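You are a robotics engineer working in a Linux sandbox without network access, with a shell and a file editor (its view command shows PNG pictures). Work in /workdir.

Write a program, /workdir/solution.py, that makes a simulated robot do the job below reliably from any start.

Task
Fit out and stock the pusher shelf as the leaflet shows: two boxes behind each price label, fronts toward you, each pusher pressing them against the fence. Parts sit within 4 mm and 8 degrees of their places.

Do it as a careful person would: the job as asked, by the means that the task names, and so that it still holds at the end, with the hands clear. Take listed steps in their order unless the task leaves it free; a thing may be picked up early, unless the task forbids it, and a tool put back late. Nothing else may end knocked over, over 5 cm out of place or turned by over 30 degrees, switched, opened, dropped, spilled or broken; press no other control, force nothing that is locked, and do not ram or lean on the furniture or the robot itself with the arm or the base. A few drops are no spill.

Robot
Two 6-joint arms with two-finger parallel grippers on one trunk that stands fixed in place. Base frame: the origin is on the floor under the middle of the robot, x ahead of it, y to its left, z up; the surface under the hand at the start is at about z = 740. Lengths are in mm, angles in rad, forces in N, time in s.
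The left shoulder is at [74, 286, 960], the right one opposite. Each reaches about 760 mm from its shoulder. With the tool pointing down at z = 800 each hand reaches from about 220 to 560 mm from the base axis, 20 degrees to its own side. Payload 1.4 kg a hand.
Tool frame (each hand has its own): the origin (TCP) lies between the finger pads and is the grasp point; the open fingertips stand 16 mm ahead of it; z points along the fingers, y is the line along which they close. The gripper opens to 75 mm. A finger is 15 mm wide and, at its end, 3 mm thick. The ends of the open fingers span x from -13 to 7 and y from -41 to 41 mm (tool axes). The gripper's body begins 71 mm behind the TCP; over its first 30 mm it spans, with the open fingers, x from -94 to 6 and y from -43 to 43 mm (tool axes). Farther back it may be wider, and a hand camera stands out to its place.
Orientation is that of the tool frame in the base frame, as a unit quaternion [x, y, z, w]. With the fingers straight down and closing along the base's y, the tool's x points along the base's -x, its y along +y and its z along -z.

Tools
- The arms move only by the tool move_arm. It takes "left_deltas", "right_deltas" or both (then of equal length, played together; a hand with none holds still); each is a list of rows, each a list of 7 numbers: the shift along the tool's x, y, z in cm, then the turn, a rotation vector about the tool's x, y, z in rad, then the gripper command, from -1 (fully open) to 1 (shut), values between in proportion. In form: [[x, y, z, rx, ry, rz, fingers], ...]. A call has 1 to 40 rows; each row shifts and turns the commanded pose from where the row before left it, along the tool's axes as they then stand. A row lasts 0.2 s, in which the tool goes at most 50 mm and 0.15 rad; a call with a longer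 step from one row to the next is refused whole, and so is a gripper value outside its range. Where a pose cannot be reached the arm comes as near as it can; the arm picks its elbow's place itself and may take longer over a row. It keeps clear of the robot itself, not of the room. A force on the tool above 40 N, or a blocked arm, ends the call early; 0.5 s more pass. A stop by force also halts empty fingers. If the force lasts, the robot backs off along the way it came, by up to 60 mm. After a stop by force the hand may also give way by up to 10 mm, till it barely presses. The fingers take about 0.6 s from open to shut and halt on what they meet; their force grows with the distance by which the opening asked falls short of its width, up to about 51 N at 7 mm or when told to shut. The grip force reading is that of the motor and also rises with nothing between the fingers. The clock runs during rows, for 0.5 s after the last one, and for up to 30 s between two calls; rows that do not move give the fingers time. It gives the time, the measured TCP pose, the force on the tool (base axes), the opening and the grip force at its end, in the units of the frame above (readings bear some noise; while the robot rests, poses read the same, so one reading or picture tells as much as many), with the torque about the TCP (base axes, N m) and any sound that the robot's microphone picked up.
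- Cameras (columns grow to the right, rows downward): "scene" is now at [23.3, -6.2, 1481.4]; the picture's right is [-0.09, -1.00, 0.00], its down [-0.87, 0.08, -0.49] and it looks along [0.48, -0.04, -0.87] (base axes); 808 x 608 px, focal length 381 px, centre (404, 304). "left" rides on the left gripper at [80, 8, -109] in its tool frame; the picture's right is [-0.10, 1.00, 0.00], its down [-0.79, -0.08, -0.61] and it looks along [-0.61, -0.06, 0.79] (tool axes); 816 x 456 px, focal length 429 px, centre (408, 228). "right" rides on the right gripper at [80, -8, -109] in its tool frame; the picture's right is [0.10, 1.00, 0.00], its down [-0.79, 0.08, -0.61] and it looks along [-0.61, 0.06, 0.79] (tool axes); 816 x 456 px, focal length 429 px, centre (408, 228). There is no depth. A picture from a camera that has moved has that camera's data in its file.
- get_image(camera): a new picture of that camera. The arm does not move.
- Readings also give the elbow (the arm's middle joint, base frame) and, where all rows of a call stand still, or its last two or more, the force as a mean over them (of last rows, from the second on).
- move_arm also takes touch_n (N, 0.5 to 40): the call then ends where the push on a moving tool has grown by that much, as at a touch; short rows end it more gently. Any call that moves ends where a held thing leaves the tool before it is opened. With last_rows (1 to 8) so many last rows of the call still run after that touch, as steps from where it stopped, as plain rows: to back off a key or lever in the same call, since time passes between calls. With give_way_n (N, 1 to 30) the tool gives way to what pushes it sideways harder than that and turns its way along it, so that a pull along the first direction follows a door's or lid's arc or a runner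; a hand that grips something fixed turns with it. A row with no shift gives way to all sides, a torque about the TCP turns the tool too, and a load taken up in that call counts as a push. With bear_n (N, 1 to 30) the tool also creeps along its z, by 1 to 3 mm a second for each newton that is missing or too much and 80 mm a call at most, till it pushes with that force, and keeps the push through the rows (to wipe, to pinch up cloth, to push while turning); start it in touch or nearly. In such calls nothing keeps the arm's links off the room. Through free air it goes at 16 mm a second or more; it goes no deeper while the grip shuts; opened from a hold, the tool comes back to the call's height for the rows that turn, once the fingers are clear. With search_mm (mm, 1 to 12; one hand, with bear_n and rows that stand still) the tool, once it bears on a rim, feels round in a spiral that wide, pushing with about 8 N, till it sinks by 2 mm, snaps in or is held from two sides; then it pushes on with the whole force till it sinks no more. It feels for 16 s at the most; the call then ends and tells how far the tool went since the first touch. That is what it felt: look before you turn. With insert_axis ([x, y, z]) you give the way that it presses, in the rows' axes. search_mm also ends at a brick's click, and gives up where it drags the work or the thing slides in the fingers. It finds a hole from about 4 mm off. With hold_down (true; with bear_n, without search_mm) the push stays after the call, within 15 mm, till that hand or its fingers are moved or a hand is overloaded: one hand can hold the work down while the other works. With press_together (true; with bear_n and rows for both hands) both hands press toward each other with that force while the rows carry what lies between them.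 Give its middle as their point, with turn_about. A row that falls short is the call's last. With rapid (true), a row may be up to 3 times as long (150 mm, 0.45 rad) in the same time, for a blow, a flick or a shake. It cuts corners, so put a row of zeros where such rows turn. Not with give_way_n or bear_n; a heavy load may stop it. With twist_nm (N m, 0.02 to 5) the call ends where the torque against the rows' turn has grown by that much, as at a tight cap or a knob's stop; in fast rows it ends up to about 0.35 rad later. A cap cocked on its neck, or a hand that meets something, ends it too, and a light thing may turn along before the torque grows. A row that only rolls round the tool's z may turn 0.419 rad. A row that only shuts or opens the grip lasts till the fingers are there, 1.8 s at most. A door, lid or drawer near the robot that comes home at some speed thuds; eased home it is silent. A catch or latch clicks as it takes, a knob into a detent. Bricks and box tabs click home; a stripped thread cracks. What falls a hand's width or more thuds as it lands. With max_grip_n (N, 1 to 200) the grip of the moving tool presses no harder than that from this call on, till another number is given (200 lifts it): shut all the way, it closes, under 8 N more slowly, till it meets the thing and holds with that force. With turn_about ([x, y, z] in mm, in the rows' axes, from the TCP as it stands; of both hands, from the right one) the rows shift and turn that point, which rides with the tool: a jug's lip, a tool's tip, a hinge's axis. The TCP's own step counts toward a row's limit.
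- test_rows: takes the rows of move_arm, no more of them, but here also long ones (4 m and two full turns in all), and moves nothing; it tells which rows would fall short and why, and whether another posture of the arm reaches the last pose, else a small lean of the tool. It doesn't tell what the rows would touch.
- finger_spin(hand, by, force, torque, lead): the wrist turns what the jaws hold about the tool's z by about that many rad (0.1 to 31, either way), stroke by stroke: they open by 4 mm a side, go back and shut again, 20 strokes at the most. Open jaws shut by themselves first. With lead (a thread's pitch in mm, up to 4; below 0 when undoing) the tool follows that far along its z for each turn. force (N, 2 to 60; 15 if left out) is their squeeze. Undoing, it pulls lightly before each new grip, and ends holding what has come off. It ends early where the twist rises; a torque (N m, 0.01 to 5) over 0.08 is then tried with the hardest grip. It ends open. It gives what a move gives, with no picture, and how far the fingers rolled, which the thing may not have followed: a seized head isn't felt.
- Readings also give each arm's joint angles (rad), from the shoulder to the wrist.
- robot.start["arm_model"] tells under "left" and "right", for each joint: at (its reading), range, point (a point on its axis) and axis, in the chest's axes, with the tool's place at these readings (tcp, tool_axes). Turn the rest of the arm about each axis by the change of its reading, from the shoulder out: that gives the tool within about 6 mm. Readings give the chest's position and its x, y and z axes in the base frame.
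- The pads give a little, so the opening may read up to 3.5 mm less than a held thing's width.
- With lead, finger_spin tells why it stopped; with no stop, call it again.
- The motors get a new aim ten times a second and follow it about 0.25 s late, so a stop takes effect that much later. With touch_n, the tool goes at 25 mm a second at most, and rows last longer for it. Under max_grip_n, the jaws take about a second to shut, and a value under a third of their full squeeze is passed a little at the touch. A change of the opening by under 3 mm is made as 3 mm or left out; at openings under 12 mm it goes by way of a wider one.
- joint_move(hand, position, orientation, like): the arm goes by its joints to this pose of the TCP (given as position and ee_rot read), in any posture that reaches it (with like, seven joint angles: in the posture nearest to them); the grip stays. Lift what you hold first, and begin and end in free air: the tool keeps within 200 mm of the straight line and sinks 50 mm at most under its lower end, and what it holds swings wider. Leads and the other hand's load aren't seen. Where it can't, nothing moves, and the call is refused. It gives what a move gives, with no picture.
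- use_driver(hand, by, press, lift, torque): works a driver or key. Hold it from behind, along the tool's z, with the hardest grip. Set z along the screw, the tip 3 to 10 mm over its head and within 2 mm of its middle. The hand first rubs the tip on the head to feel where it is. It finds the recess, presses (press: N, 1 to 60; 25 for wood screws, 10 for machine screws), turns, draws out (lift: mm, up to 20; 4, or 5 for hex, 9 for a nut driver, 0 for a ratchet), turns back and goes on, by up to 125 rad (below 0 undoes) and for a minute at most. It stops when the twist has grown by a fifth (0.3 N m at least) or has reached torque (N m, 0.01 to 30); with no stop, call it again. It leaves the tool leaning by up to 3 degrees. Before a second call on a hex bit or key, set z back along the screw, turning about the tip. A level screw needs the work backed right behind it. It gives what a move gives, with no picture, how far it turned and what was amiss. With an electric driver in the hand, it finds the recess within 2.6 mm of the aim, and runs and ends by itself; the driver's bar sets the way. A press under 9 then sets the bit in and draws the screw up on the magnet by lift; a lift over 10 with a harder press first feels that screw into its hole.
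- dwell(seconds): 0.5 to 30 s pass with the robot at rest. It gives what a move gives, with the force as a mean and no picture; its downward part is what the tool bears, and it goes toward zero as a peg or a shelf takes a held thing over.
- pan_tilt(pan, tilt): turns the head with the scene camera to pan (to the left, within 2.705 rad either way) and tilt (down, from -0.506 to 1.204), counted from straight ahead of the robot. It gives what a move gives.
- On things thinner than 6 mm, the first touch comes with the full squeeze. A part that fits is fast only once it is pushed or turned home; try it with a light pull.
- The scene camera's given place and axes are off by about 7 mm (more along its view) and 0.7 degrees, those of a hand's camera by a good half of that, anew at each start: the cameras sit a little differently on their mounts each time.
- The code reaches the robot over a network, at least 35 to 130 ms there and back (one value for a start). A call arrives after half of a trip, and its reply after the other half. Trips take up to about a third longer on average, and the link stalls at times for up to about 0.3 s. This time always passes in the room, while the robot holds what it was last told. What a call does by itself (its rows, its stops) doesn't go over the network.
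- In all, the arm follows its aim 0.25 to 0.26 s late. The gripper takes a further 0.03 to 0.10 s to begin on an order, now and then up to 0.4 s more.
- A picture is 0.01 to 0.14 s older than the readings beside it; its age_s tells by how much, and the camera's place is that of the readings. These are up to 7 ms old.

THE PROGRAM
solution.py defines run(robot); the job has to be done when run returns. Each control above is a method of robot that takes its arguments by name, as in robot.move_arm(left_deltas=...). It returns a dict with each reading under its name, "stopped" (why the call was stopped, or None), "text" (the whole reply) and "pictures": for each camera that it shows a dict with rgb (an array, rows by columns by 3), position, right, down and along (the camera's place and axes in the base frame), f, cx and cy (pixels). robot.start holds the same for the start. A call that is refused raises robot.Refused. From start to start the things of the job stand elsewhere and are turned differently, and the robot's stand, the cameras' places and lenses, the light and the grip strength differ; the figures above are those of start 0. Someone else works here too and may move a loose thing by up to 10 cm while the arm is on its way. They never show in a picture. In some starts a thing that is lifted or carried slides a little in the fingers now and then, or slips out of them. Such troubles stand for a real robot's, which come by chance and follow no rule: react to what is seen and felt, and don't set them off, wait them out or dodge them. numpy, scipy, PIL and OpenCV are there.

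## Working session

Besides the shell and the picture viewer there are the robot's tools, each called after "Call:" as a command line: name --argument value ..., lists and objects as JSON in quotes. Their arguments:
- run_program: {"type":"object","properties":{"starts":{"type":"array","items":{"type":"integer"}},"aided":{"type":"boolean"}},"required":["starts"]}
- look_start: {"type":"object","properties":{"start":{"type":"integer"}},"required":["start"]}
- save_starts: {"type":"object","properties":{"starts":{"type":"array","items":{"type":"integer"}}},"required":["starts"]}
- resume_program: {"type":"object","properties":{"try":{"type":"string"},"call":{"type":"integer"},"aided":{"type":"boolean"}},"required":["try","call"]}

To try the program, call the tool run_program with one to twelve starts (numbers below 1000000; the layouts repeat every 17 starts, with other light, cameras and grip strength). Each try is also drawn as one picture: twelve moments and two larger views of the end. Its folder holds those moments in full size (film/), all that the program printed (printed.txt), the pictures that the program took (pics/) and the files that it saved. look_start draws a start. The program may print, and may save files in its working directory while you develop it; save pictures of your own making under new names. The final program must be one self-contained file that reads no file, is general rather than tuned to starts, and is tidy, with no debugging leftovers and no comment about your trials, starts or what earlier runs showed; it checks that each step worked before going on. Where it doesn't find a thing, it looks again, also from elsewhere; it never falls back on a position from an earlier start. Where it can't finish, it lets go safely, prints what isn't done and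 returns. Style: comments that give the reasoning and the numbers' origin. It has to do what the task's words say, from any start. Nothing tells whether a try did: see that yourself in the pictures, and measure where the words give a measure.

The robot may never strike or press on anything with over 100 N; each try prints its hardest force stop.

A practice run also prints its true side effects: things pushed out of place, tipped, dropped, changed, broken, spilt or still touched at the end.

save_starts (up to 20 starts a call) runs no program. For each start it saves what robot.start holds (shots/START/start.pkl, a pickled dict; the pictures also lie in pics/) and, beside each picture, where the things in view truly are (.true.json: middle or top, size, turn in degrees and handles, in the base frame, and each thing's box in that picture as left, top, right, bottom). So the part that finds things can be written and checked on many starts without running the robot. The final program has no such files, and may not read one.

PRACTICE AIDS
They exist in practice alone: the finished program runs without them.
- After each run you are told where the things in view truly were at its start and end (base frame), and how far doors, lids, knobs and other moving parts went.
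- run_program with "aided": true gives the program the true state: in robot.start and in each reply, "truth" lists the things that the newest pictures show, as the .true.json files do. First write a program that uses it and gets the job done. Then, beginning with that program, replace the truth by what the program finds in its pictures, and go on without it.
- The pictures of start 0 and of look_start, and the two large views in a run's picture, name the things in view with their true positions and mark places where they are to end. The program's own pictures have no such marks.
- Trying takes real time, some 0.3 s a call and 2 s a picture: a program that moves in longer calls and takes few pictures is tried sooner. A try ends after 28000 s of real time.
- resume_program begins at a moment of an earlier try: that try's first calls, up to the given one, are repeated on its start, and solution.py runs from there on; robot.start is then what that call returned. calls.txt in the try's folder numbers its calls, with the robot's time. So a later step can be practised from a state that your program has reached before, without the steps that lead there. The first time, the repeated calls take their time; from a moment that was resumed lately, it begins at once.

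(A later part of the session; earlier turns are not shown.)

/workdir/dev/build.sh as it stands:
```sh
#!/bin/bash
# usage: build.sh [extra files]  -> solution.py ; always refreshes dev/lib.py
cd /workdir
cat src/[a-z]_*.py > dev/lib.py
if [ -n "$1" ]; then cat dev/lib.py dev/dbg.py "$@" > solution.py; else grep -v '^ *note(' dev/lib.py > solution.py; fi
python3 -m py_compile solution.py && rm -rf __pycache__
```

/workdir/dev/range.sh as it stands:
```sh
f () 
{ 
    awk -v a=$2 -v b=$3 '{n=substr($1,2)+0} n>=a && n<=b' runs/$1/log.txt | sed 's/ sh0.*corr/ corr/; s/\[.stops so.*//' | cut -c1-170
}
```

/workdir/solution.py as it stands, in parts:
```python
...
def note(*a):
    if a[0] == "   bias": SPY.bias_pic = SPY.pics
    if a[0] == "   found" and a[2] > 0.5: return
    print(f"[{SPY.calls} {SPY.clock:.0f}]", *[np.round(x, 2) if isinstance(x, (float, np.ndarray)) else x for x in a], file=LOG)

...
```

Call:
run_program --starts '[126,129,130,135,137,141]' --aided true

```text
start 126: the program ran to its end; ended at 1459 s after 897 calls; force stops 0; side effects: none; picture: runs/043_start126/film.png
truly, at the start (base frame, mm): shelf divider middle [576.0, -231.0, 773.0], turned -79.0 degrees; shelf divider middle [571.0, -309.0, 773.0], turned -94.0 degrees; shelf divider middle [472.0, -359.0, 773.0], turned -92.0 degrees; shelf divider middle [530.0, -443.0, 773.0], turned -66.0 degrees; front fence middle [426.0, -33.0, 763.0], turned -92.0 degrees; rose soap box middle [359.0, 276.0, 781.0], turned -76.0 degrees; rose soap box middle [536.0, 297.0, 781.0], turned -83.0 degrees; tea soap box middle [445.0, 286.0, 781.0], turned -80.0 degrees; tea soap box middle [709.0, 312.0, 781.0], turned -117.0 degrees; plaster box middle [399.0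, 421.0, 785.0], turned -89.0 degrees; plaster box middle [579.0, 429.0, 785.0], turned -95.0 degrees; price strip middle [337.0, -26.0, 755.0], turned 87.0 degrees; right pusher middle [506.0, -126.0, 788.0], slid to -0.0 (shut 0.0, open 135.0); middle pusher middle [506.0, -26.0, 788.0], slid to -0.0 (shut 0.0, open 135.0); left pusher middle [506.0, 100.0, 788.0], slid to -0.0 (shut 0.0, open 135.0)
truly, at the end (base frame, mm): shelf divider middle [580.0, -163.0, 783.0], turned -90.0 degrees; shelf divider middle [579.0, -89.0, 783.0], turned -90.0 degrees; shelf divider middle [580.0, 163.0, 783.0], turned 90.0 degrees; shelf divider middle [580.0, 37.0, 783.0], turned -90.0 degrees; front fence middle [486.0, -1.0, 773.0], turned -90.0 degrees; rose soap box middle [509.0, 98.0, 803.0], turned -90.0 degrees; rose soap box middle [552.0, 100.0, 803.0], turned -90.0 degrees; tea soap box middle [509.0, -27.0, 803.0], turned -90.0 degrees; tea soap box middle [551.0, -28.0, 803.0], turned -90.0 degrees; plaster box middle [508.0, -129.0, 807.0], turned -90.0 degrees; plaster box middle [548.0, -124.0, 807.0], turned -90.0 degrees; price strip middle [465.0, 0.0, 765.0], turned -90.0 degrees
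truly, parts that move: right pusher slides from 0 (shut) to 135 (open) mm: -0 at the start, -0 to 135 on the way, 72.4 at the end; middle pusher slides from 0 (shut) to 135 (open) mm: -0 at the start, -0 to 135 on the way, 76.5 at the end; left pusher slides from 0 (shut) to 135 (open) mm: -0 at the start, -0 to 135 on the way, 76.5 at the end
The shelf is fitted out and stocked.
real 1174 cpu 345 calls 897

start 129: the program ran to its end; ended at 1315 s after 885 calls; force stops 0; side effects: none; picture: runs/043_start129/film.png
truly, at the start (base frame, mm): shelf divider middle [469.0, -314.0, 773.0], turned -94.0 degrees; shelf divider middle [527.0, -397.0, 773.0], turned -72.0 degrees; shelf divider middle [494.0, -476.0, 773.0], turned -88.0 degrees; shelf divider middle [559.0, -563.0, 773.0], turned -70.0 degrees; front fence middle [406.0, -99.0, 763.0], turned -82.0 degrees; rose soap box middle [378.0, 149.0, 781.0], turned -106.0 degrees; rose soap box middle [552.0, 197.0, 781.0], turned -80.0 degrees; tea soap box middle [469.0, 182.0, 781.0], turned -94.0 degrees; tea soap box middle [651.0, 233.0, 781.0], turned 94.0 degrees; plaster box middle [469.0, 351.0, 785.0], turned 169.0 degrees; plaster box middle [562.0, 340.0, 785.0], turned -98.0 degrees; price strip middle [325.0, -217.0, 755.0], turned 88.0 degrees; right pusher middle [506.0, -226.0, 788.0], slid to -0.0 (shut 0.0, open 135.0); middle pusher middle [506.0, -126.0, 788.0], slid to -0.0 (shut 0.0, open 135.0); left pusher middle [506.0, 0.0, 788.0], slid to -0.0 (shut 0.0, open 135.0)
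truly, at the end (base frame, mm): shelf divider middle [579.0, -189.0, 783.0], turned -90.0 degrees; shelf divider middle [580.0, 63.0, 783.0], turned -90.0 degrees; shelf divider middle [580.0, -63.0, 783.0], turned -90.0 degrees; shelf divider middle [580.0, -263.0, 783.0], turned -90.0 degrees; front fence middle [486.0, -100.0, 773.0], turned -90.0 degrees; rose soap box middle [509.0, -1.0, 803.0], turned -90.0 degrees; rose soap box middle [552.0, 2.0, 803.0], turned -90.0 degrees; tea soap box middle [552.0, -124.0, 803.0], turned -90.0 degrees; tea soap box middle [509.0, -126.0, 803.0], turned -90.0 degrees; plaster box middle [508.0, -226.0, 807.0], turned -90.0 degrees; plaster box middle [548.0, -226.0, 807.0], turned -90.0 degrees; price strip middle [465.0, -100.0, 765.0], turned -90.0 degrees
truly, parts that move: right pusher slides from 0 (shut) to 135 (open) mm: -0 at the start, -0 to 135 on the way, 72.4 at the end; middle pusher slides from 0 (shut) to 135 (open) mm: -0 at the start, -0 to 134.9 on the way, 76.5 at the end; left pusher slides from 0 (shut) to 135 (open) mm: -0 at the start, -0 to 135 on the way, 76.5 at the end
front tea box: the tea is not where it was
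The shelf is fitted out and stocked.
real 1080 cpu 290 calls 885

start 130: the program ran to its end; ended at 1456 s after 907 calls; force stops 0; side effects: none; picture: runs/043_start130/film.png
truly, at the start (base frame, mm): shelf divider middle [460.0, -208.0, 773.0], turned -92.0 degrees; shelf divider middle [495.0, -247.0, 773.0], turned -93.0 degrees; shelf divider middle [451.0, -305.0, 773.0], turned -102.0 degrees; shelf divider middle [505.0, -381.0, 773.0], turned -99.0 degrees; front fence middle [407.0, 22.0, 763.0], turned -85.0 degrees; rose soap box middle [364.0, 312.0, 781.0], turned -105.0 degrees; rose soap box middle [548.0, 319.0, 781.0], turned -96.0 degrees; tea soap box middle [455.0, 322.0, 781.0], turned -75.0 degrees; tea soap box middle [668.0, 318.0, 781.0], turned -13.0 degrees; plaster box middle [365.0, 475.0, 785.0], turned -60.0 degrees; plaster box middle [534.0, 455.0, 785.0], turned -63.0 degrees; price strip middle [332.0, 39.0, 755.0], turned -91.0 degrees; right pusher middle [506.0, -76.0, 788.0], slid to -0.0 (shut 0.0, open 135.0); left pusher middle [506.0, 150.0, 788.0], slid to -0.0 (shut 0.0, open 135.0); middle pusher middle [506.0, 24.0, 788.0], slid to -0.0 (shut 0.0, open 135.0)
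truly, at the end (base frame, mm): shelf divider middle [580.0, 87.0, 783.0], turned 90.0 degrees; shelf divider middle [579.0, -113.0, 783.0], turned -90.0 degrees; shelf divider middle [580.0, 213.0, 783.0], turned 90.0 degrees; shelf divider middle [580.0, -39.0, 783.0], turned -90.0 degrees; front fence middle [486.0, 50.0, 773.0], turned -90.0 degrees; rose soap box middle [552.0, 153.0, 803.0], turned -90.0 degrees; rose soap box middle [509.0, 151.0, 803.0], turned -90.0 degrees; tea soap box middle [509.0, 22.0, 803.0], turned -90.0 degrees; tea soap box middle [552.0, 26.0, 803.0], turned -90.0 degrees; plaster box middle [508.0, -75.0, 807.0], turned -90.0 degrees; plaster box middle [548.0, -74.0, 807.0], turned -90.0 degrees; price strip middle [465.0, 50.0, 765.0], turned -90.0 degrees
truly, parts that move: right pusher slides from 0 (shut) to 135 (open) mm: -0 at the start, -0 to 134.6 on the way, 72.4 at the end; left pusher slides from 0 (shut) to 135 (open) mm: -0 at the start, -0 to 134.9 on the way, 76.5 at the end; middle pusher slides from 0 (shut) to 135 (open) mm: -0 at the start, -0 to 134.9 on the way, 76.5 at the end
release the rose pusher: the pusher is still locked
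release the rose pusher: the pusher is still locked
The shelf is fitted out and stocked.
real 1181 cpu 369 calls 907

start 135: the program ran to its end; ended at 1627 s after 1103 calls; force stops 0; side effects: none; picture: runs/043_start135/film.png
truly, at the start (base frame, mm): shelf divider middle [576.0, -256.0, 773.0], turned -91.0 degrees; shelf divider middle [556.0, -300.0, 773.0], turned -90.0 degrees; shelf divider middle [523.0, -355.0, 773.0], turned -105.0 degrees; shelf divider middle [577.0, -470.0, 773.0], turned -98.0 degrees; front fence middle [422.0, 17.0, 763.0], turned -90.0 degrees; rose soap box middle [372.0, 252.0, 781.0], turned -86.0 degrees; rose soap box middle [540.0, 315.0, 781.0], turned -89.0 degrees; tea soap box middle [459.0, 282.0, 781.0], turned 66.0 degrees; tea soap box middle [715.0, 287.0, 781.0], turned 87.0 degrees; plaster box middle [460.0, 452.0, 785.0], turned -124.0 degrees; plaster box middle [619.0, 385.0, 785.0], turned -122.0 degrees; price strip middle [362.0, -164.0, 755.0], turned -80.0 degrees
truly, at the end (base frame, mm): shelf divider middle [580.0, 37.0, 783.0], turned -90.0 degrees; shelf divider middle [580.0, -89.0, 783.0], turned -90.0 degrees; shelf divider middle [580.0, 163.0, 783.0], turned 90.0 degrees; shelf divider middle [580.0, -163.0, 783.0], turned 90.0 degrees; front fence middle [486.0, 0.0, 773.0], turned -90.0 degrees; rose soap box middle [510.0, 99.0, 803.0], turned -90.0 degrees; rose soap box middle [552.0, 100.0, 803.0], turned -90.0 degrees; tea soap box middle [509.0, -25.0, 803.0], turned -90.0 degrees; tea soap box middle [551.0, -29.0, 803.0], turned -90.0 degrees; plaster box middle [508.0, -129.0, 807.0], turned -90.0 degrees; plaster box middle [548.0, -124.0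, 807.0], turned -90.0 degrees; price strip middle [465.0, 0.0, 765.0], turned -90.0 degrees
truly, parts that move: left pusher slides from 0 (shut) to 135 (open) mm: -0 at the start, -0 to 135 on the way, 76.5 at the end; middle pusher slides from 0 (shut) to 135 (open) mm: -0 at the start, -0 to 135 on the way, 76.5 at the end; right pusher slides from 0 (shut) to 135 (open) mm: -0 at the start, -0 to 135 on the way, 72.4 at the end
divider 2: the divider does not sit right
divider 2: the divider did not meet the end of its seat
back plaster box: no clear way for the hand
The shelf is fitted out and stocked.
real 1268 cpu 361 calls 1103

start 137: the program ran to its end; ended at 1378 s after 887 calls; force stops 0; side effects: none; picture: runs/043_start137/film.png
truly, at the start (base frame, mm): shelf divider middle [525.0, -135.0, 773.0], turned -105.0 degrees; shelf divider middle [586.0, -219.0, 773.0], turned -88.0 degrees; shelf divider middle [408.0, -242.0, 773.0], turned -68.0 degrees; shelf divider middle [585.0, -344.0, 773.0], turned -90.0 degrees; front fence middle [392.0, 151.0, 763.0], turned -87.0 degrees; rose soap box middle [369.0, 401.0, 781.0], turned -62.0 degrees; rose soap box middle [562.0, 401.0, 781.0], turned -89.0 degrees; tea soap box middle [470.0, 364.0, 781.0], turned -80.0 degrees; tea soap box middle [662.0, 416.0, 781.0], turned -60.0 degrees; plaster box middle [446.0, 546.0, 785.0], turned -114.0 degrees; plaster box middle [567.0, 565.0, 785.0], turned -87.0 degrees; price strip middle [334.0, 14.0, 755.0], turned 87.0 degrees; right pusher middle [506.0, -26.0, 788.0], slid to -0.0 (shut 0.0, open 135.0); middle pusher middle [506.0, 74.0, 788.0], slid to -0.0 (shut 0.0, open 135.0); left pusher middle [506.0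, 200.0, 788.0], slid to -0.0 (shut 0.0, open 135.0)
truly, at the end (base frame, mm): shelf divider middle [580.0, 263.0, 783.0], turned -90.0 degrees; shelf divider middle [580.0, -64.0, 783.0], turned -90.0 degrees; shelf divider middle [581.0, 137.0, 783.0], turned 90.0 degrees; shelf divider middle [580.0, 10.0, 783.0], turned -90.0 degrees; front fence middle [486.0, 100.0, 773.0], turned -90.0 degrees; rose soap box middle [510.0, 202.0, 803.0], turned -90.0 degrees; rose soap box middle [552.0, 201.0, 803.0], turned -90.0 degrees; tea soap box middle [509.0, 75.0, 803.0], turned -90.0 degrees; tea soap box middle [552.0, 72.0, 803.0], turned -90.0 degrees; plaster box middle [508.0, -26.0, 807.0], turned -90.0 degrees; plaster box middle [548.0, -25.0, 807.0], turned -90.0 degrees; price strip middle [465.0, 100.0, 765.0], turned -90.0 degrees
truly, parts that move: right pusher slides from 0 (shut) to 135 (open) mm: -0 at the start, -0 to 135 on the way, 72.4 at the end; middle pusher slides from 0 (shut) to 135 (open) mm: -0 at the start, -0 to 135 on the way, 76.5 at the end; left pusher slides from 0 (shut) to 135 (open) mm: -0 at the start, -0 to 135 on the way, 76.5 at the end
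The shelf is fitted out and stocked.
real 1069 cpu 297 calls 887

start 141: the program ran to its end; ended at 1400 s after 889 calls; force stops 0; side effects: none; picture: runs/043_start141/film.png
truly, at the start (base frame, mm): shelf divider middle [566.0, -184.0, 773.0], turned -104.0 degrees; shelf divider middle [432.0, -254.0, 773.0], turned -97.0 degrees; shelf divider middle [526.0, -300.0, 773.0], turned -90.0 degrees; shelf divider middle [605.0, -410.0, 773.0], turned -96.0 degrees; front fence middle [384.0, -28.0, 763.0], turned -90.0 degrees; rose soap box middle [367.0, 363.0, 781.0], turned -85.0 degrees; rose soap box middle [559.0, 319.0, 781.0], turned 91.0 degrees; tea soap box middle [448.0, 318.0, 781.0], turned -93.0 degrees; tea soap box middle [670.0, 322.0, 781.0], turned -82.0 degrees; plaster box middle [437.0, 506.0, 785.0], turned -78.0 degrees; plaster box middle [631.0, 444.0, 785.0], turned -91.0 degrees; price strip middle [323.0, 117.0, 755.0], turned 84.0 degrees; right pusher middle [506.0, -76.0, 788.0], slid to -0.0 (shut 0.0, open 135.0); middle pusher middle [506.0, 24.0, 788.0], slid to -0.0 (shut 0.0, open 135.0); left pusher middle [506.0, 150.0, 788.0], slid to -0.0 (shut 0.0, open 135.0)
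truly, at the end (base frame, mm): shelf divider middle [580.0, -114.0, 783.0], turned -90.0 degrees; shelf divider middle [580.0, 213.0, 783.0], turned 90.0 degrees; shelf divider middle [580.0, -39.0, 783.0], turned -90.0 degrees; shelf divider middle [580.0, 87.0, 783.0], turned -90.0 degrees; front fence middle [486.0, 50.0, 773.0], turned 90.0 degrees; rose soap box middle [509.0, 148.0, 803.0], turned -90.0 degrees; rose soap box middle [552.0, 149.0, 803.0], turned -90.0 degrees; tea soap box middle [509.0, 25.0, 803.0], turned -90.0 degrees; tea soap box middle [552.0, 23.0, 803.0], turned -90.0 degrees; plaster box middle [508.0, -77.0, 807.0], turned -90.0 degrees; plaster box middle [548.0, -77.0, 807.0], turned -90.0 degrees; price strip middle [465.0, 49.0, 765.0], turned -90.0 degrees
truly, parts that move: right pusher slides from 0 (shut) to 135 (open) mm: -0 at the start, -0 to 134.9 on the way, 72.4 at the end; middle pusher slides from 0 (shut) to 135 (open) mm: -0 at the start, -0 to 134.6 on the way, 76.5 at the end; left pusher slides from 0 (shut) to 135 (open) mm: -0 at the start, -0 to 135 on the way, 76.5 at the end
The shelf is fitted out and stocked.
real 1074 cpu 295 calls 889
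```

```bash
cd /workdir; . dev/range.sh; grep -E "STEP release|shove|released" runs/043_start130/log.txt | tail -22 | cut -c1-150; grep -E "placed" runs/043_*/log.txt | awk '{print $1,$4,$5,$6,$7,$NF}' | cut -c6-80 | tr '\n' ';' ; echo; grep -n -E "STEP|leg|seating" runs/043_start135/log.txt | cut -c1-190 | sed -n '1,22p'
```

```text
[419 699] shove left [ 3.52  0.17 -4.72]
[435 730] shove left [-16.06   1.19  -2.84]
[436 731] shove left [ 0.66  1.   -2.54]
[450 756] shove right [-15.62   0.28  -5.56]
[451 757] shove right [-1.79  0.34 -4.58]
[812 1283] STEP release the rose pusher
[821 1304] shove left [ 0.84 -0.5  -1.72]
[827 1312] STEP release the rose pusher
[837 1333] shove left [ -3.37   1.2  -10.72]
[842 1341] STEP release the rose pusher
[849 1359] shove left [-1.    0.25 -0.48]
[857 1372] released 0.68 81 0.27
[860 1378] STEP release the tea pusher
[869 1392] shove left [ 2.71 -1.72  5.71]
[870 1393] shove left [ 9.01 -2.89 13.83]
[871 1394] shove left [ 7.82 -3.77 12.03]
[872 1395] shove left [-15.94   4.14 -18.37]
[883 1410] released 0.72 57 0.21
[887 1420] STEP release the plaster pusher
[896 1438] shove right [ 5.74 -2.32  8.43]
[897 1439] shove right [-6.25 -1.74 -3.6 ]
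[904 1451] released 0.65 54 0.41
043_start126/log.txt:[494 [ 0.67 3.64 -0.03 0.66;043_start126/log.txt:[576 [-0.72 2.28 0.47 -0.3 0.69;043_start126/log.txt:[622 [ 1.35 2.17 -0.39 0.78;043_start126/log.txt:[700 [-3.78 1.59 -0.69 -0.45 0.63;043_start126/log.txt:[788 [-2.44 -1.23 -0.6 0.23 0.59;043_start126/log.txt:[836 [-0.16 2.53 -0.14 -0.16 0.76;043_start129/log.txt:[483 [-0.05 1.45 -0.47 0.15 0.77;043_start129/log.txt:[563 [ 0.12 1.22 -0.81 0.73;043_start129/log.txt:[609 [ 1.02 1.21 -0.4 0.91;043_start129/log.txt:[686 [-1.48 10.03 -0.3 1.69 0.65;043_start129/log.txt:[770 [ 0.03 0.24 -0.36 0.72;043_start129/log.txt:[820 [ 3.16 5.49 -0.28 0.61;043_start130/log.txt:[502 [ 2.17 2.94 0.47 0.67;043_start130/log.txt:[585 [-0.74 2.19 -0.79 -0.37 0.74;043_start130/log.txt:[627 [-1.47 1.54 0.89 -0.01 0.77;043_start130/log.txt:[677 [-3.04 5.05 -0.47 0.22 0.64;043_start130/log.txt:[761 [-2.19 0.09 0.37 0.31 0.8;043_start130/log.txt:[808 [-1.69 1.95 0.57 -0.18 0.64;043_start135/log.txt:[644 [-0.58 -0.59 -0.84 0.18 0.69;043_start135/log.txt:[729 [-0.15 2.8 0.79 -0.57 0.67;043_start135/log.txt:[776 [ 0.55 1.69 -1.07 0.7;043_start135/log.txt:[856 [-0.16 5.06 -0.53 -0.81 0.76;043_start135/log.txt:[993 [-1.74 2.48 0.64 -0.47 0.66;043_start135/log.txt:[1040 [ 0.24 10.49 -0.51 0.68;043_start137/log.txt:[479 [-0.8 1.6 -0.44 -1.03 0.71;043_start137/log.txt:[563 [ 0.36 0.02 0.21 0.55;043_start137/log.txt:[606 [-2. 0.63 -0.48 -0.62 0.82;043_start137/log.txt:[693 [ 0.5 0.64 -0.26 0.59;043_start137/log.txt:[773 [-1.01 1.97 0.42 -0.31 0.74;043_start137/log.txt:[822 [ 0.45 2.09 0.31 0.7;043_start141/log.txt:[494 [-1.43 0.58 -0.36 -0.03 0.75;043_start141/log.txt:[574 [-0.95 3.04 0.24 -0.81 0.75;043_start141/log.txt:[621 [1.46 1.06 0.76 0.27 0.67;043_start141/log.txt:[702 [ 2.12 10.71 -1.55 0.81;043_start141/log.txt:[781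 [ 0.07 2.79 -0.43 0.78;043_start141/log.txt:[830 [ 1.16 4.72 -0.56 0.76;
48:[92 167] STEP divider 1
49:[92 167] leg right divider [ 528.5 -360.2  740.    -0.    -0.   -15.6] [  0.   0.  49. 180.  10. 180.] 0 relay [376.6  24.8 740.    0.    0.   90. ]
60:[122 212] STEP divider 1
61:[122 212] leg left divider [377.9  27.  740.    0.    0.   89.8] [  0.   0.  49. 180.  20.  -0.] 0 goal [585.1 158.5 750.   -0.   -0.  180. ]
73:[160 274]    seating [0.66 0.25 0.28 0.35]
76:[163 280] STEP divider 2
77:[163 280] leg right divider [ 581.8 -475.1  740.    -0.     0.    -8.1] [  0.   0.  49. 180.  40. 180.] 0 goal [585.   32.5 750.    0.    0.   -0. ]
101:[219 361]    seating [0.2  0.23 0.29 0.29]
103:[222 366]    seating [0.22 0.22 0.3  0.31]
106:[226 372]    seating [0.33 0.28 0.31 0.32]
112:[235 394] STEP divider 2
113:[235 394] leg left divider [580.5  28.7 750.    0.    0.    2.9] [-25.   0.  49. 180.  30. 180.] 0 goal [585.   32.5 750.    0.    0.   -0. ]
130:[283 463] STEP divider 2
131:[283 463] leg right divider [ 580.1 -260.9  740.    -0.     0.    -0.9] [-25.   0.  49. 180.  40. 180.] 0 goal [585.   32.5 750.    0.    0.   -0. ]
147:[331 525]    seating [0.68 0.29 0.29 0.36]
150:[334 533] STEP divider 3
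151:[334 533] leg right divider [ 560.9 -304.3  740.    -0.     0.     0.3] [  0.   0.  49. 180.  20. 180.] 0 goal [585.  -93.5 750.    0.    0.   -0. ]
166:[376 590]    seating [0.62 0.22 0.23 0.3 ]
169:[379 596] STEP divider 4
170:[379 596] leg left divider [578.2 222.6 740.   -0.   -0.   -0. ] [ 25.   0.  49. 180.  20. 180.] 0 relay [376.6  24.8 740.    0.    0.  -90. ]
184:[417 651] STEP divider 4
185:[417 651] leg right divider [379.6  26.8 740.   -0.   -0.  -89.7] [  0.   0.  49. 180.  20.  -0.] 0 goal [ 585.  -167.5  750.    -0.    -0.   180. ]
```

```bash
cd /workdir && . dev/range.sh; f 043_start135 163 283 | grep -v -E "TILTED|RESTING" | head -60;  f 043_start135 856 935 | grep -v -E "TILTED|RESTING" | head -40; f 043_start130 812 850 | grep -v -E "TILTED|RESTING"
```

```text
[163 280] survey: pushers [np.float64(-0.0), np.float64(-0.0), np.float64(-0.0)] missing []
[163 280] STEP divider 2
[163 280] leg right divider [ 581.8 -475.1  740.    -0.     0.    -8.1] [  0.   0.  49. 180.  40. 180.] 0 goal [585.   32.5 750.    0.    0.   -0. ]
[168 294]   look r di0.53/99 corr [-0.57 -0.47  0.03  0.11 -0.1  -0.06] true-est [0.6 1.1 0. ] dyaw 0.1 tilt 0 (est 0) w=29.1
[171 296]   look r di0.53/206 di0.45/50 corr [ 0.32 -0.21  0.54 -0.05  0.01  0.06] true-est [0.6 1.1 0. ] dyaw -0.0 tilt 0 (est 0) w=29.1
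[176 303]    at grip [-0.37 -0.54 -0.4  -0.03 -0.02 -0.09] 1.13
[179 305]    bias opening 2.1
[186 319]    slide [ 2.96  3.43 -1.7 ] 7.07 0.75
[186 319]   look r corr [ 0.3   0.52 -0.1  -0.01 -0.11  0.01] true-est [-0.2  0.2 -0.7] dyaw 0.1 tilt 2 (est 1) w=2.1
[189 323]    slide [ 2.42  3.85 -3.28] 3.03 0.79
[189 323]   look r corr [-0.16  0.16  0.6   0.03 -0.06  0.04] true-est [-0.8  0.1 -0.8] dyaw -0.0 tilt 5 (est 7) w=2.1
[193 327]    slide [ 2.08  4.29 -3.53] 0.91 0.77
[193 327]   look r corr [ 0.2   0.23 -0.15 -0.01  0.01 -0.03] true-est [-1.7  0.7 -0. ] dyaw 0.1 tilt 5 (est 7) w=2.1
[197 332] peck -5 0.0 [-8.22  3.92  9.04 -7.13  3.68 27.8 ]
[202 337] peck -5 -1.96 [-6.32 -0.23  8.18 -5.43 -0.22 25.17]
[207 342] peck -5 -0.38 [-5.51 -3.18  2.21 -4.72 -2.34 18.22]
[208 343] slid [-1.21  0.04 -2.05  0.06 -0.97 18.21]
[209 344] slid [-0.65  0.76  0.21  0.79 -1.41 21.72]
[210 346] down [14.3  -2.87  9.05 14.36 -1.38  4.67]
[211 349] pushed [10.65 -3.14  7.82 10.75 -1.98  2.25]
[212 352] pushed [ 0.92 -2.36  2.46  0.93 -1.27  3.81]
[219 361]   look r corr [ 0.1   4.06  0.28 -0.35 -0.09 -0.08]  w=13.2
[219 361]    seating [0.2  0.23 0.29 0.29]
[222 366]   look r corr [-1.67 -3.01  0.09  0.17 -0.14  0.17]  w=13.2
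[222 366]    seating [0.22 0.22 0.3  0.31]
[226 372]   look r corr [ 0.03  0.36  0.17 -0.02 -0.04  0.09]  w=13.2
[226 372]    seating [0.33 0.28 0.31 0.32]
[229 376]    rss 329
[232 382]   OFF divider None true-est [-4.6 -0.2  6. ] dyaw -0.2 tilt 4 (est 0)
[232 382] survey: pushers [np.float64(-0.0), np.float64(-0.0), np.float64(-0.0)] missing []
[235 394]   look l corr [ 0.8   0.   -0.23  0.01  0.04  0.  ] true-est [-0.3  3.8  6. ] dyaw -2.9 tilt 4 (est 0) w=13.2
[235 394] STEP divider 2
[235 394] leg left divider [580.5  28.7 750.    0.    0.    2.9] [-25.   0.  49. 180.  30. 180.] 0 goal [585.   32.5 750.    0.    0.   -0. ]
[239 400]   look l corr [-0.64  0.32  0.39  0.01 -0.17 -0.13] true-est [ 2.2 -0.4  6. ] dyaw 0.1 tilt 4 (est 0) w=29.1
[243 403]   look l corr [-0.06 -1.15  0.04  0.07 -0.02  0.02] true-est [-1.2  0.1  6. ] dyaw -0.3 tilt 4 (est 0) w=29.1
[248 408]    at grip [-0.21  0.04  0.03  0.22  0.04 -0.02] 0.5
[251 411]    bias opening 2.1
[256 416]    slide [ 0.11 -0.16 -0.02] 0.21 0.92
[256 416]   look l corr [-0.2  -0.36 -0.12  0.04 -0.06  0.02] true-est [-1.5 -1.6  6.2] dyaw 0.6 tilt 4 (est 0) w=2.1
[260 421] peck -5 0.0 [-7.89 -1.    4.32 -6.95 -1.1  21.8 ]
[261 423] slid [-3.01 -1.2  -1.76 -1.63  0.46 19.34]
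[262 424] slid [15.51 -3.45 -0.07 16.18 -4.89 14.65]
[269 435]    slide [-0.01  0.04 -0.07] 0.14 0.89
[269 435]   look l corr [-0.16  0.09  0.39  0.01 -0.01 -0.03] true-est [-1.9 -0.5  6. ] dyaw 0.2 tilt 4 (est 1) w=2.1
[275 443]    rss 329
[280 449] survey: pushers [np.float64(-0.0), np.float64(-0.0), np.float64(-0.0)] missing []
[283 463]   look l corr [ 0.43 -0.18 -0.81  0.18  0.12 -0.07] true-est [-0.5  0.7  0. ] dyaw -0.0 tilt 0 (est 0) w=13.2
[283 463] STEP divider 2
[283 463] leg right divider [ 580.1 -260.9  740.    -0.     0.    -0.9] [-25.   0.  49. 180.  40. 180.] 0 goal [585.   32.5 750.    0.    0.   -0. ]
[856 1265]   look r pu0.67/64 pu0.61/44 di0.57/45 di0.73/34 te0.69/137 ro0.62/99 ro0.44/48 te0.76/116 pl0.69/53 corr [-0.03 -0.11  0.18  0.15  0.02  0.06] true-est [ 3.3 
[856 1265] placed [-0.16  5.06 -0.53 -0.81 -0.18 -0.09] 0.76
[856 1265]    rss 421
[859 1272] survey: pushers [np.float64(134.5), np.float64(134.5), np.float64(134.5)] missing []
[859 1272] STEP back plaster box
[859 1272] leg left plaster [ 624.2  382.   740.     0.     0.  -121.5] [   0.    0.   76. -180.   30.  -90.] 0 relay [376.6  24.8 740.    0.    0.  157.5]
[864 1279]   look l corr [ 0.43 -0.   -0.37 -0.03  0.1  -0.09] true-est [ 2.4 -1.4  0. ] dyaw 0.0 tilt 0 (est 0) w=75.0
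[867 1281]   look l corr [ 0.    0.2   0.39 -0.02  0.02 -0.05] true-est [ 2.  -0.9  0. ] dyaw -0.4 tilt 0 (est 0) w=75.0
[873 1287]    at grip [-0.52 -0.23 -0.17  0.06 -0.17  0.05] 0.23
[876 1291]    bias opening 64.5
[882 1300]    slide [ 2.28  3.54 -2.25] 5.6 0.93
[882 1300]   look l corr [ 0.68  0.16  0.11 -0.    0.04 -0.08] true-est [ 2.1 -2.4  0.3] dyaw 0.5 tilt 2 (est 2) w=64.5
[885 1304]    slide [ 2.29  3.53 -2.26] 0.03 0.93
[885 1304]   look l corr [-0.09  0.11  0.31 -0.02 -0.03  0.  ] true-est [ 1.6 -1.6  0.9] dyaw 0.4 tilt 5 (est 5) w=64.5
[892 1314]    rss 421
[895 1318]   OFF plaster None true-est [ 4.7 -2.1  0. ] dyaw 0.3 tilt 0 (est 0)
[895 1318] survey: pushers [np.float64(134.5), np.float64(134.5), np.float64(134.5)] missing []
[899 1324]   look l corr [-0.66 -0.04 -0.22  0.1   0.06 -0.06] true-est [ 1.  -0.7  0. ] dyaw 0.6 tilt 0 (est 0) w=74.4
[899 1324] STEP back plaster box
[899 1324] leg left plaster [ 622.3  380.9  740.     0.     0.  -121.7] [  0.   0.  74. 180.  30.  -0.] 0 relay [398.6 -55.2 740.    0.    0.  135. ]
[903 1331]   look l pl0.73/56 corr [0. 0. 0. 0. 0. 0.] true-est [ 0.4 -0.1  0. ] dyaw 0.6 tilt 0 (est 0) w=65.7
[906 1333]   look l ro0.63/35 pl0.65/142 corr [-0.15 -0.06  0.36  0.06  0.14  0.  ] true-est [ 0.7 -0.4 -0. ] dyaw 0.9 tilt 0 (est 0) w=65.7
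[912 1339]    at grip [ 0.    0.64 -0.17 -0.08  0.14  0.03] 0.14
[915 1342]    bias opening 39.0
[922 1357]    slide [-0.05  0.18  0.09] 0.25 0.86
[922 1357]   look l corr [ 0.29 -0.79 -0.6   0.11 -0.03 -0.05] true-est [-3.2  1.3  0.8] dyaw 0.1 tilt 0 (est 0) w=39.0
[929 1367]    rss 421
[932 1372] survey: pushers [np.float64(134.5), np.float64(134.5), np.float64(134.5)] missing []
[932 1372] STEP back plaster box
[932 1372] leg right plaster [401.6 -61.7 740.   -0.   -0.  135. ] [  0.   0.  74. 180. -10. 180.] 0 goal [ 585.2 -130.5  763.4    4.     0.   -90. ]
[812 1283] survey: pushers [np.float64(134.5), np.float64(134.5), np.float64(134.5)] missing []
[812 1283] STEP release the rose pusher
[817 1296]   look l corr [ 1.74 -4.66  0.85  0.01  0.04  0.07]  w=0.0
[821 1304] shove left [ 0.84 -0.5  -1.72]
[822 1305]    rss 430
[826 1312] survey: pushers [np.float64(134.5), np.float64(134.5), np.float64(134.5)] missing []
[826 1312]    rss 430
[827 1312] survey: pushers [np.float64(134.5), np.float64(134.5), np.float64(134.5)] missing []
[827 1312] STEP release the rose pusher
[833 1325]   look l corr [ 1.02 -4.23 -1.41 -0.13  0.02 -0.1 ]  w=0.0
[837 1333] shove left [ -3.37   1.2  -10.72]
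[838 1334]    rss 430
[841 1341] survey: pushers [np.float64(134.5), np.float64(134.5), np.float64(134.5)] missing []
[841 1341]    rss 430
[842 1341] survey: pushers [np.float64(134.5), np.float64(134.5), np.float64(134.5)] missing []
[842 1341] STEP release the rose pusher
[846 1352]   look l corr [ 0.19  8.72  2.64 -0.18 -0.14  0.24]  w=0.0
[849 1359] shove left [-1.    0.25 -0.48]
[850 1360]    rss 430
```

```bash
cd /workdir && dev/build.sh && python3 dev/lint.py; grep -c "note(" solution.py; grep -n "truth\|open(" solution.py | head; awk 'length>120' solution.py | wc -l; cp solution.py bak/solution_r044.py
```

```text
never read set()
2274 lines
0
0
```

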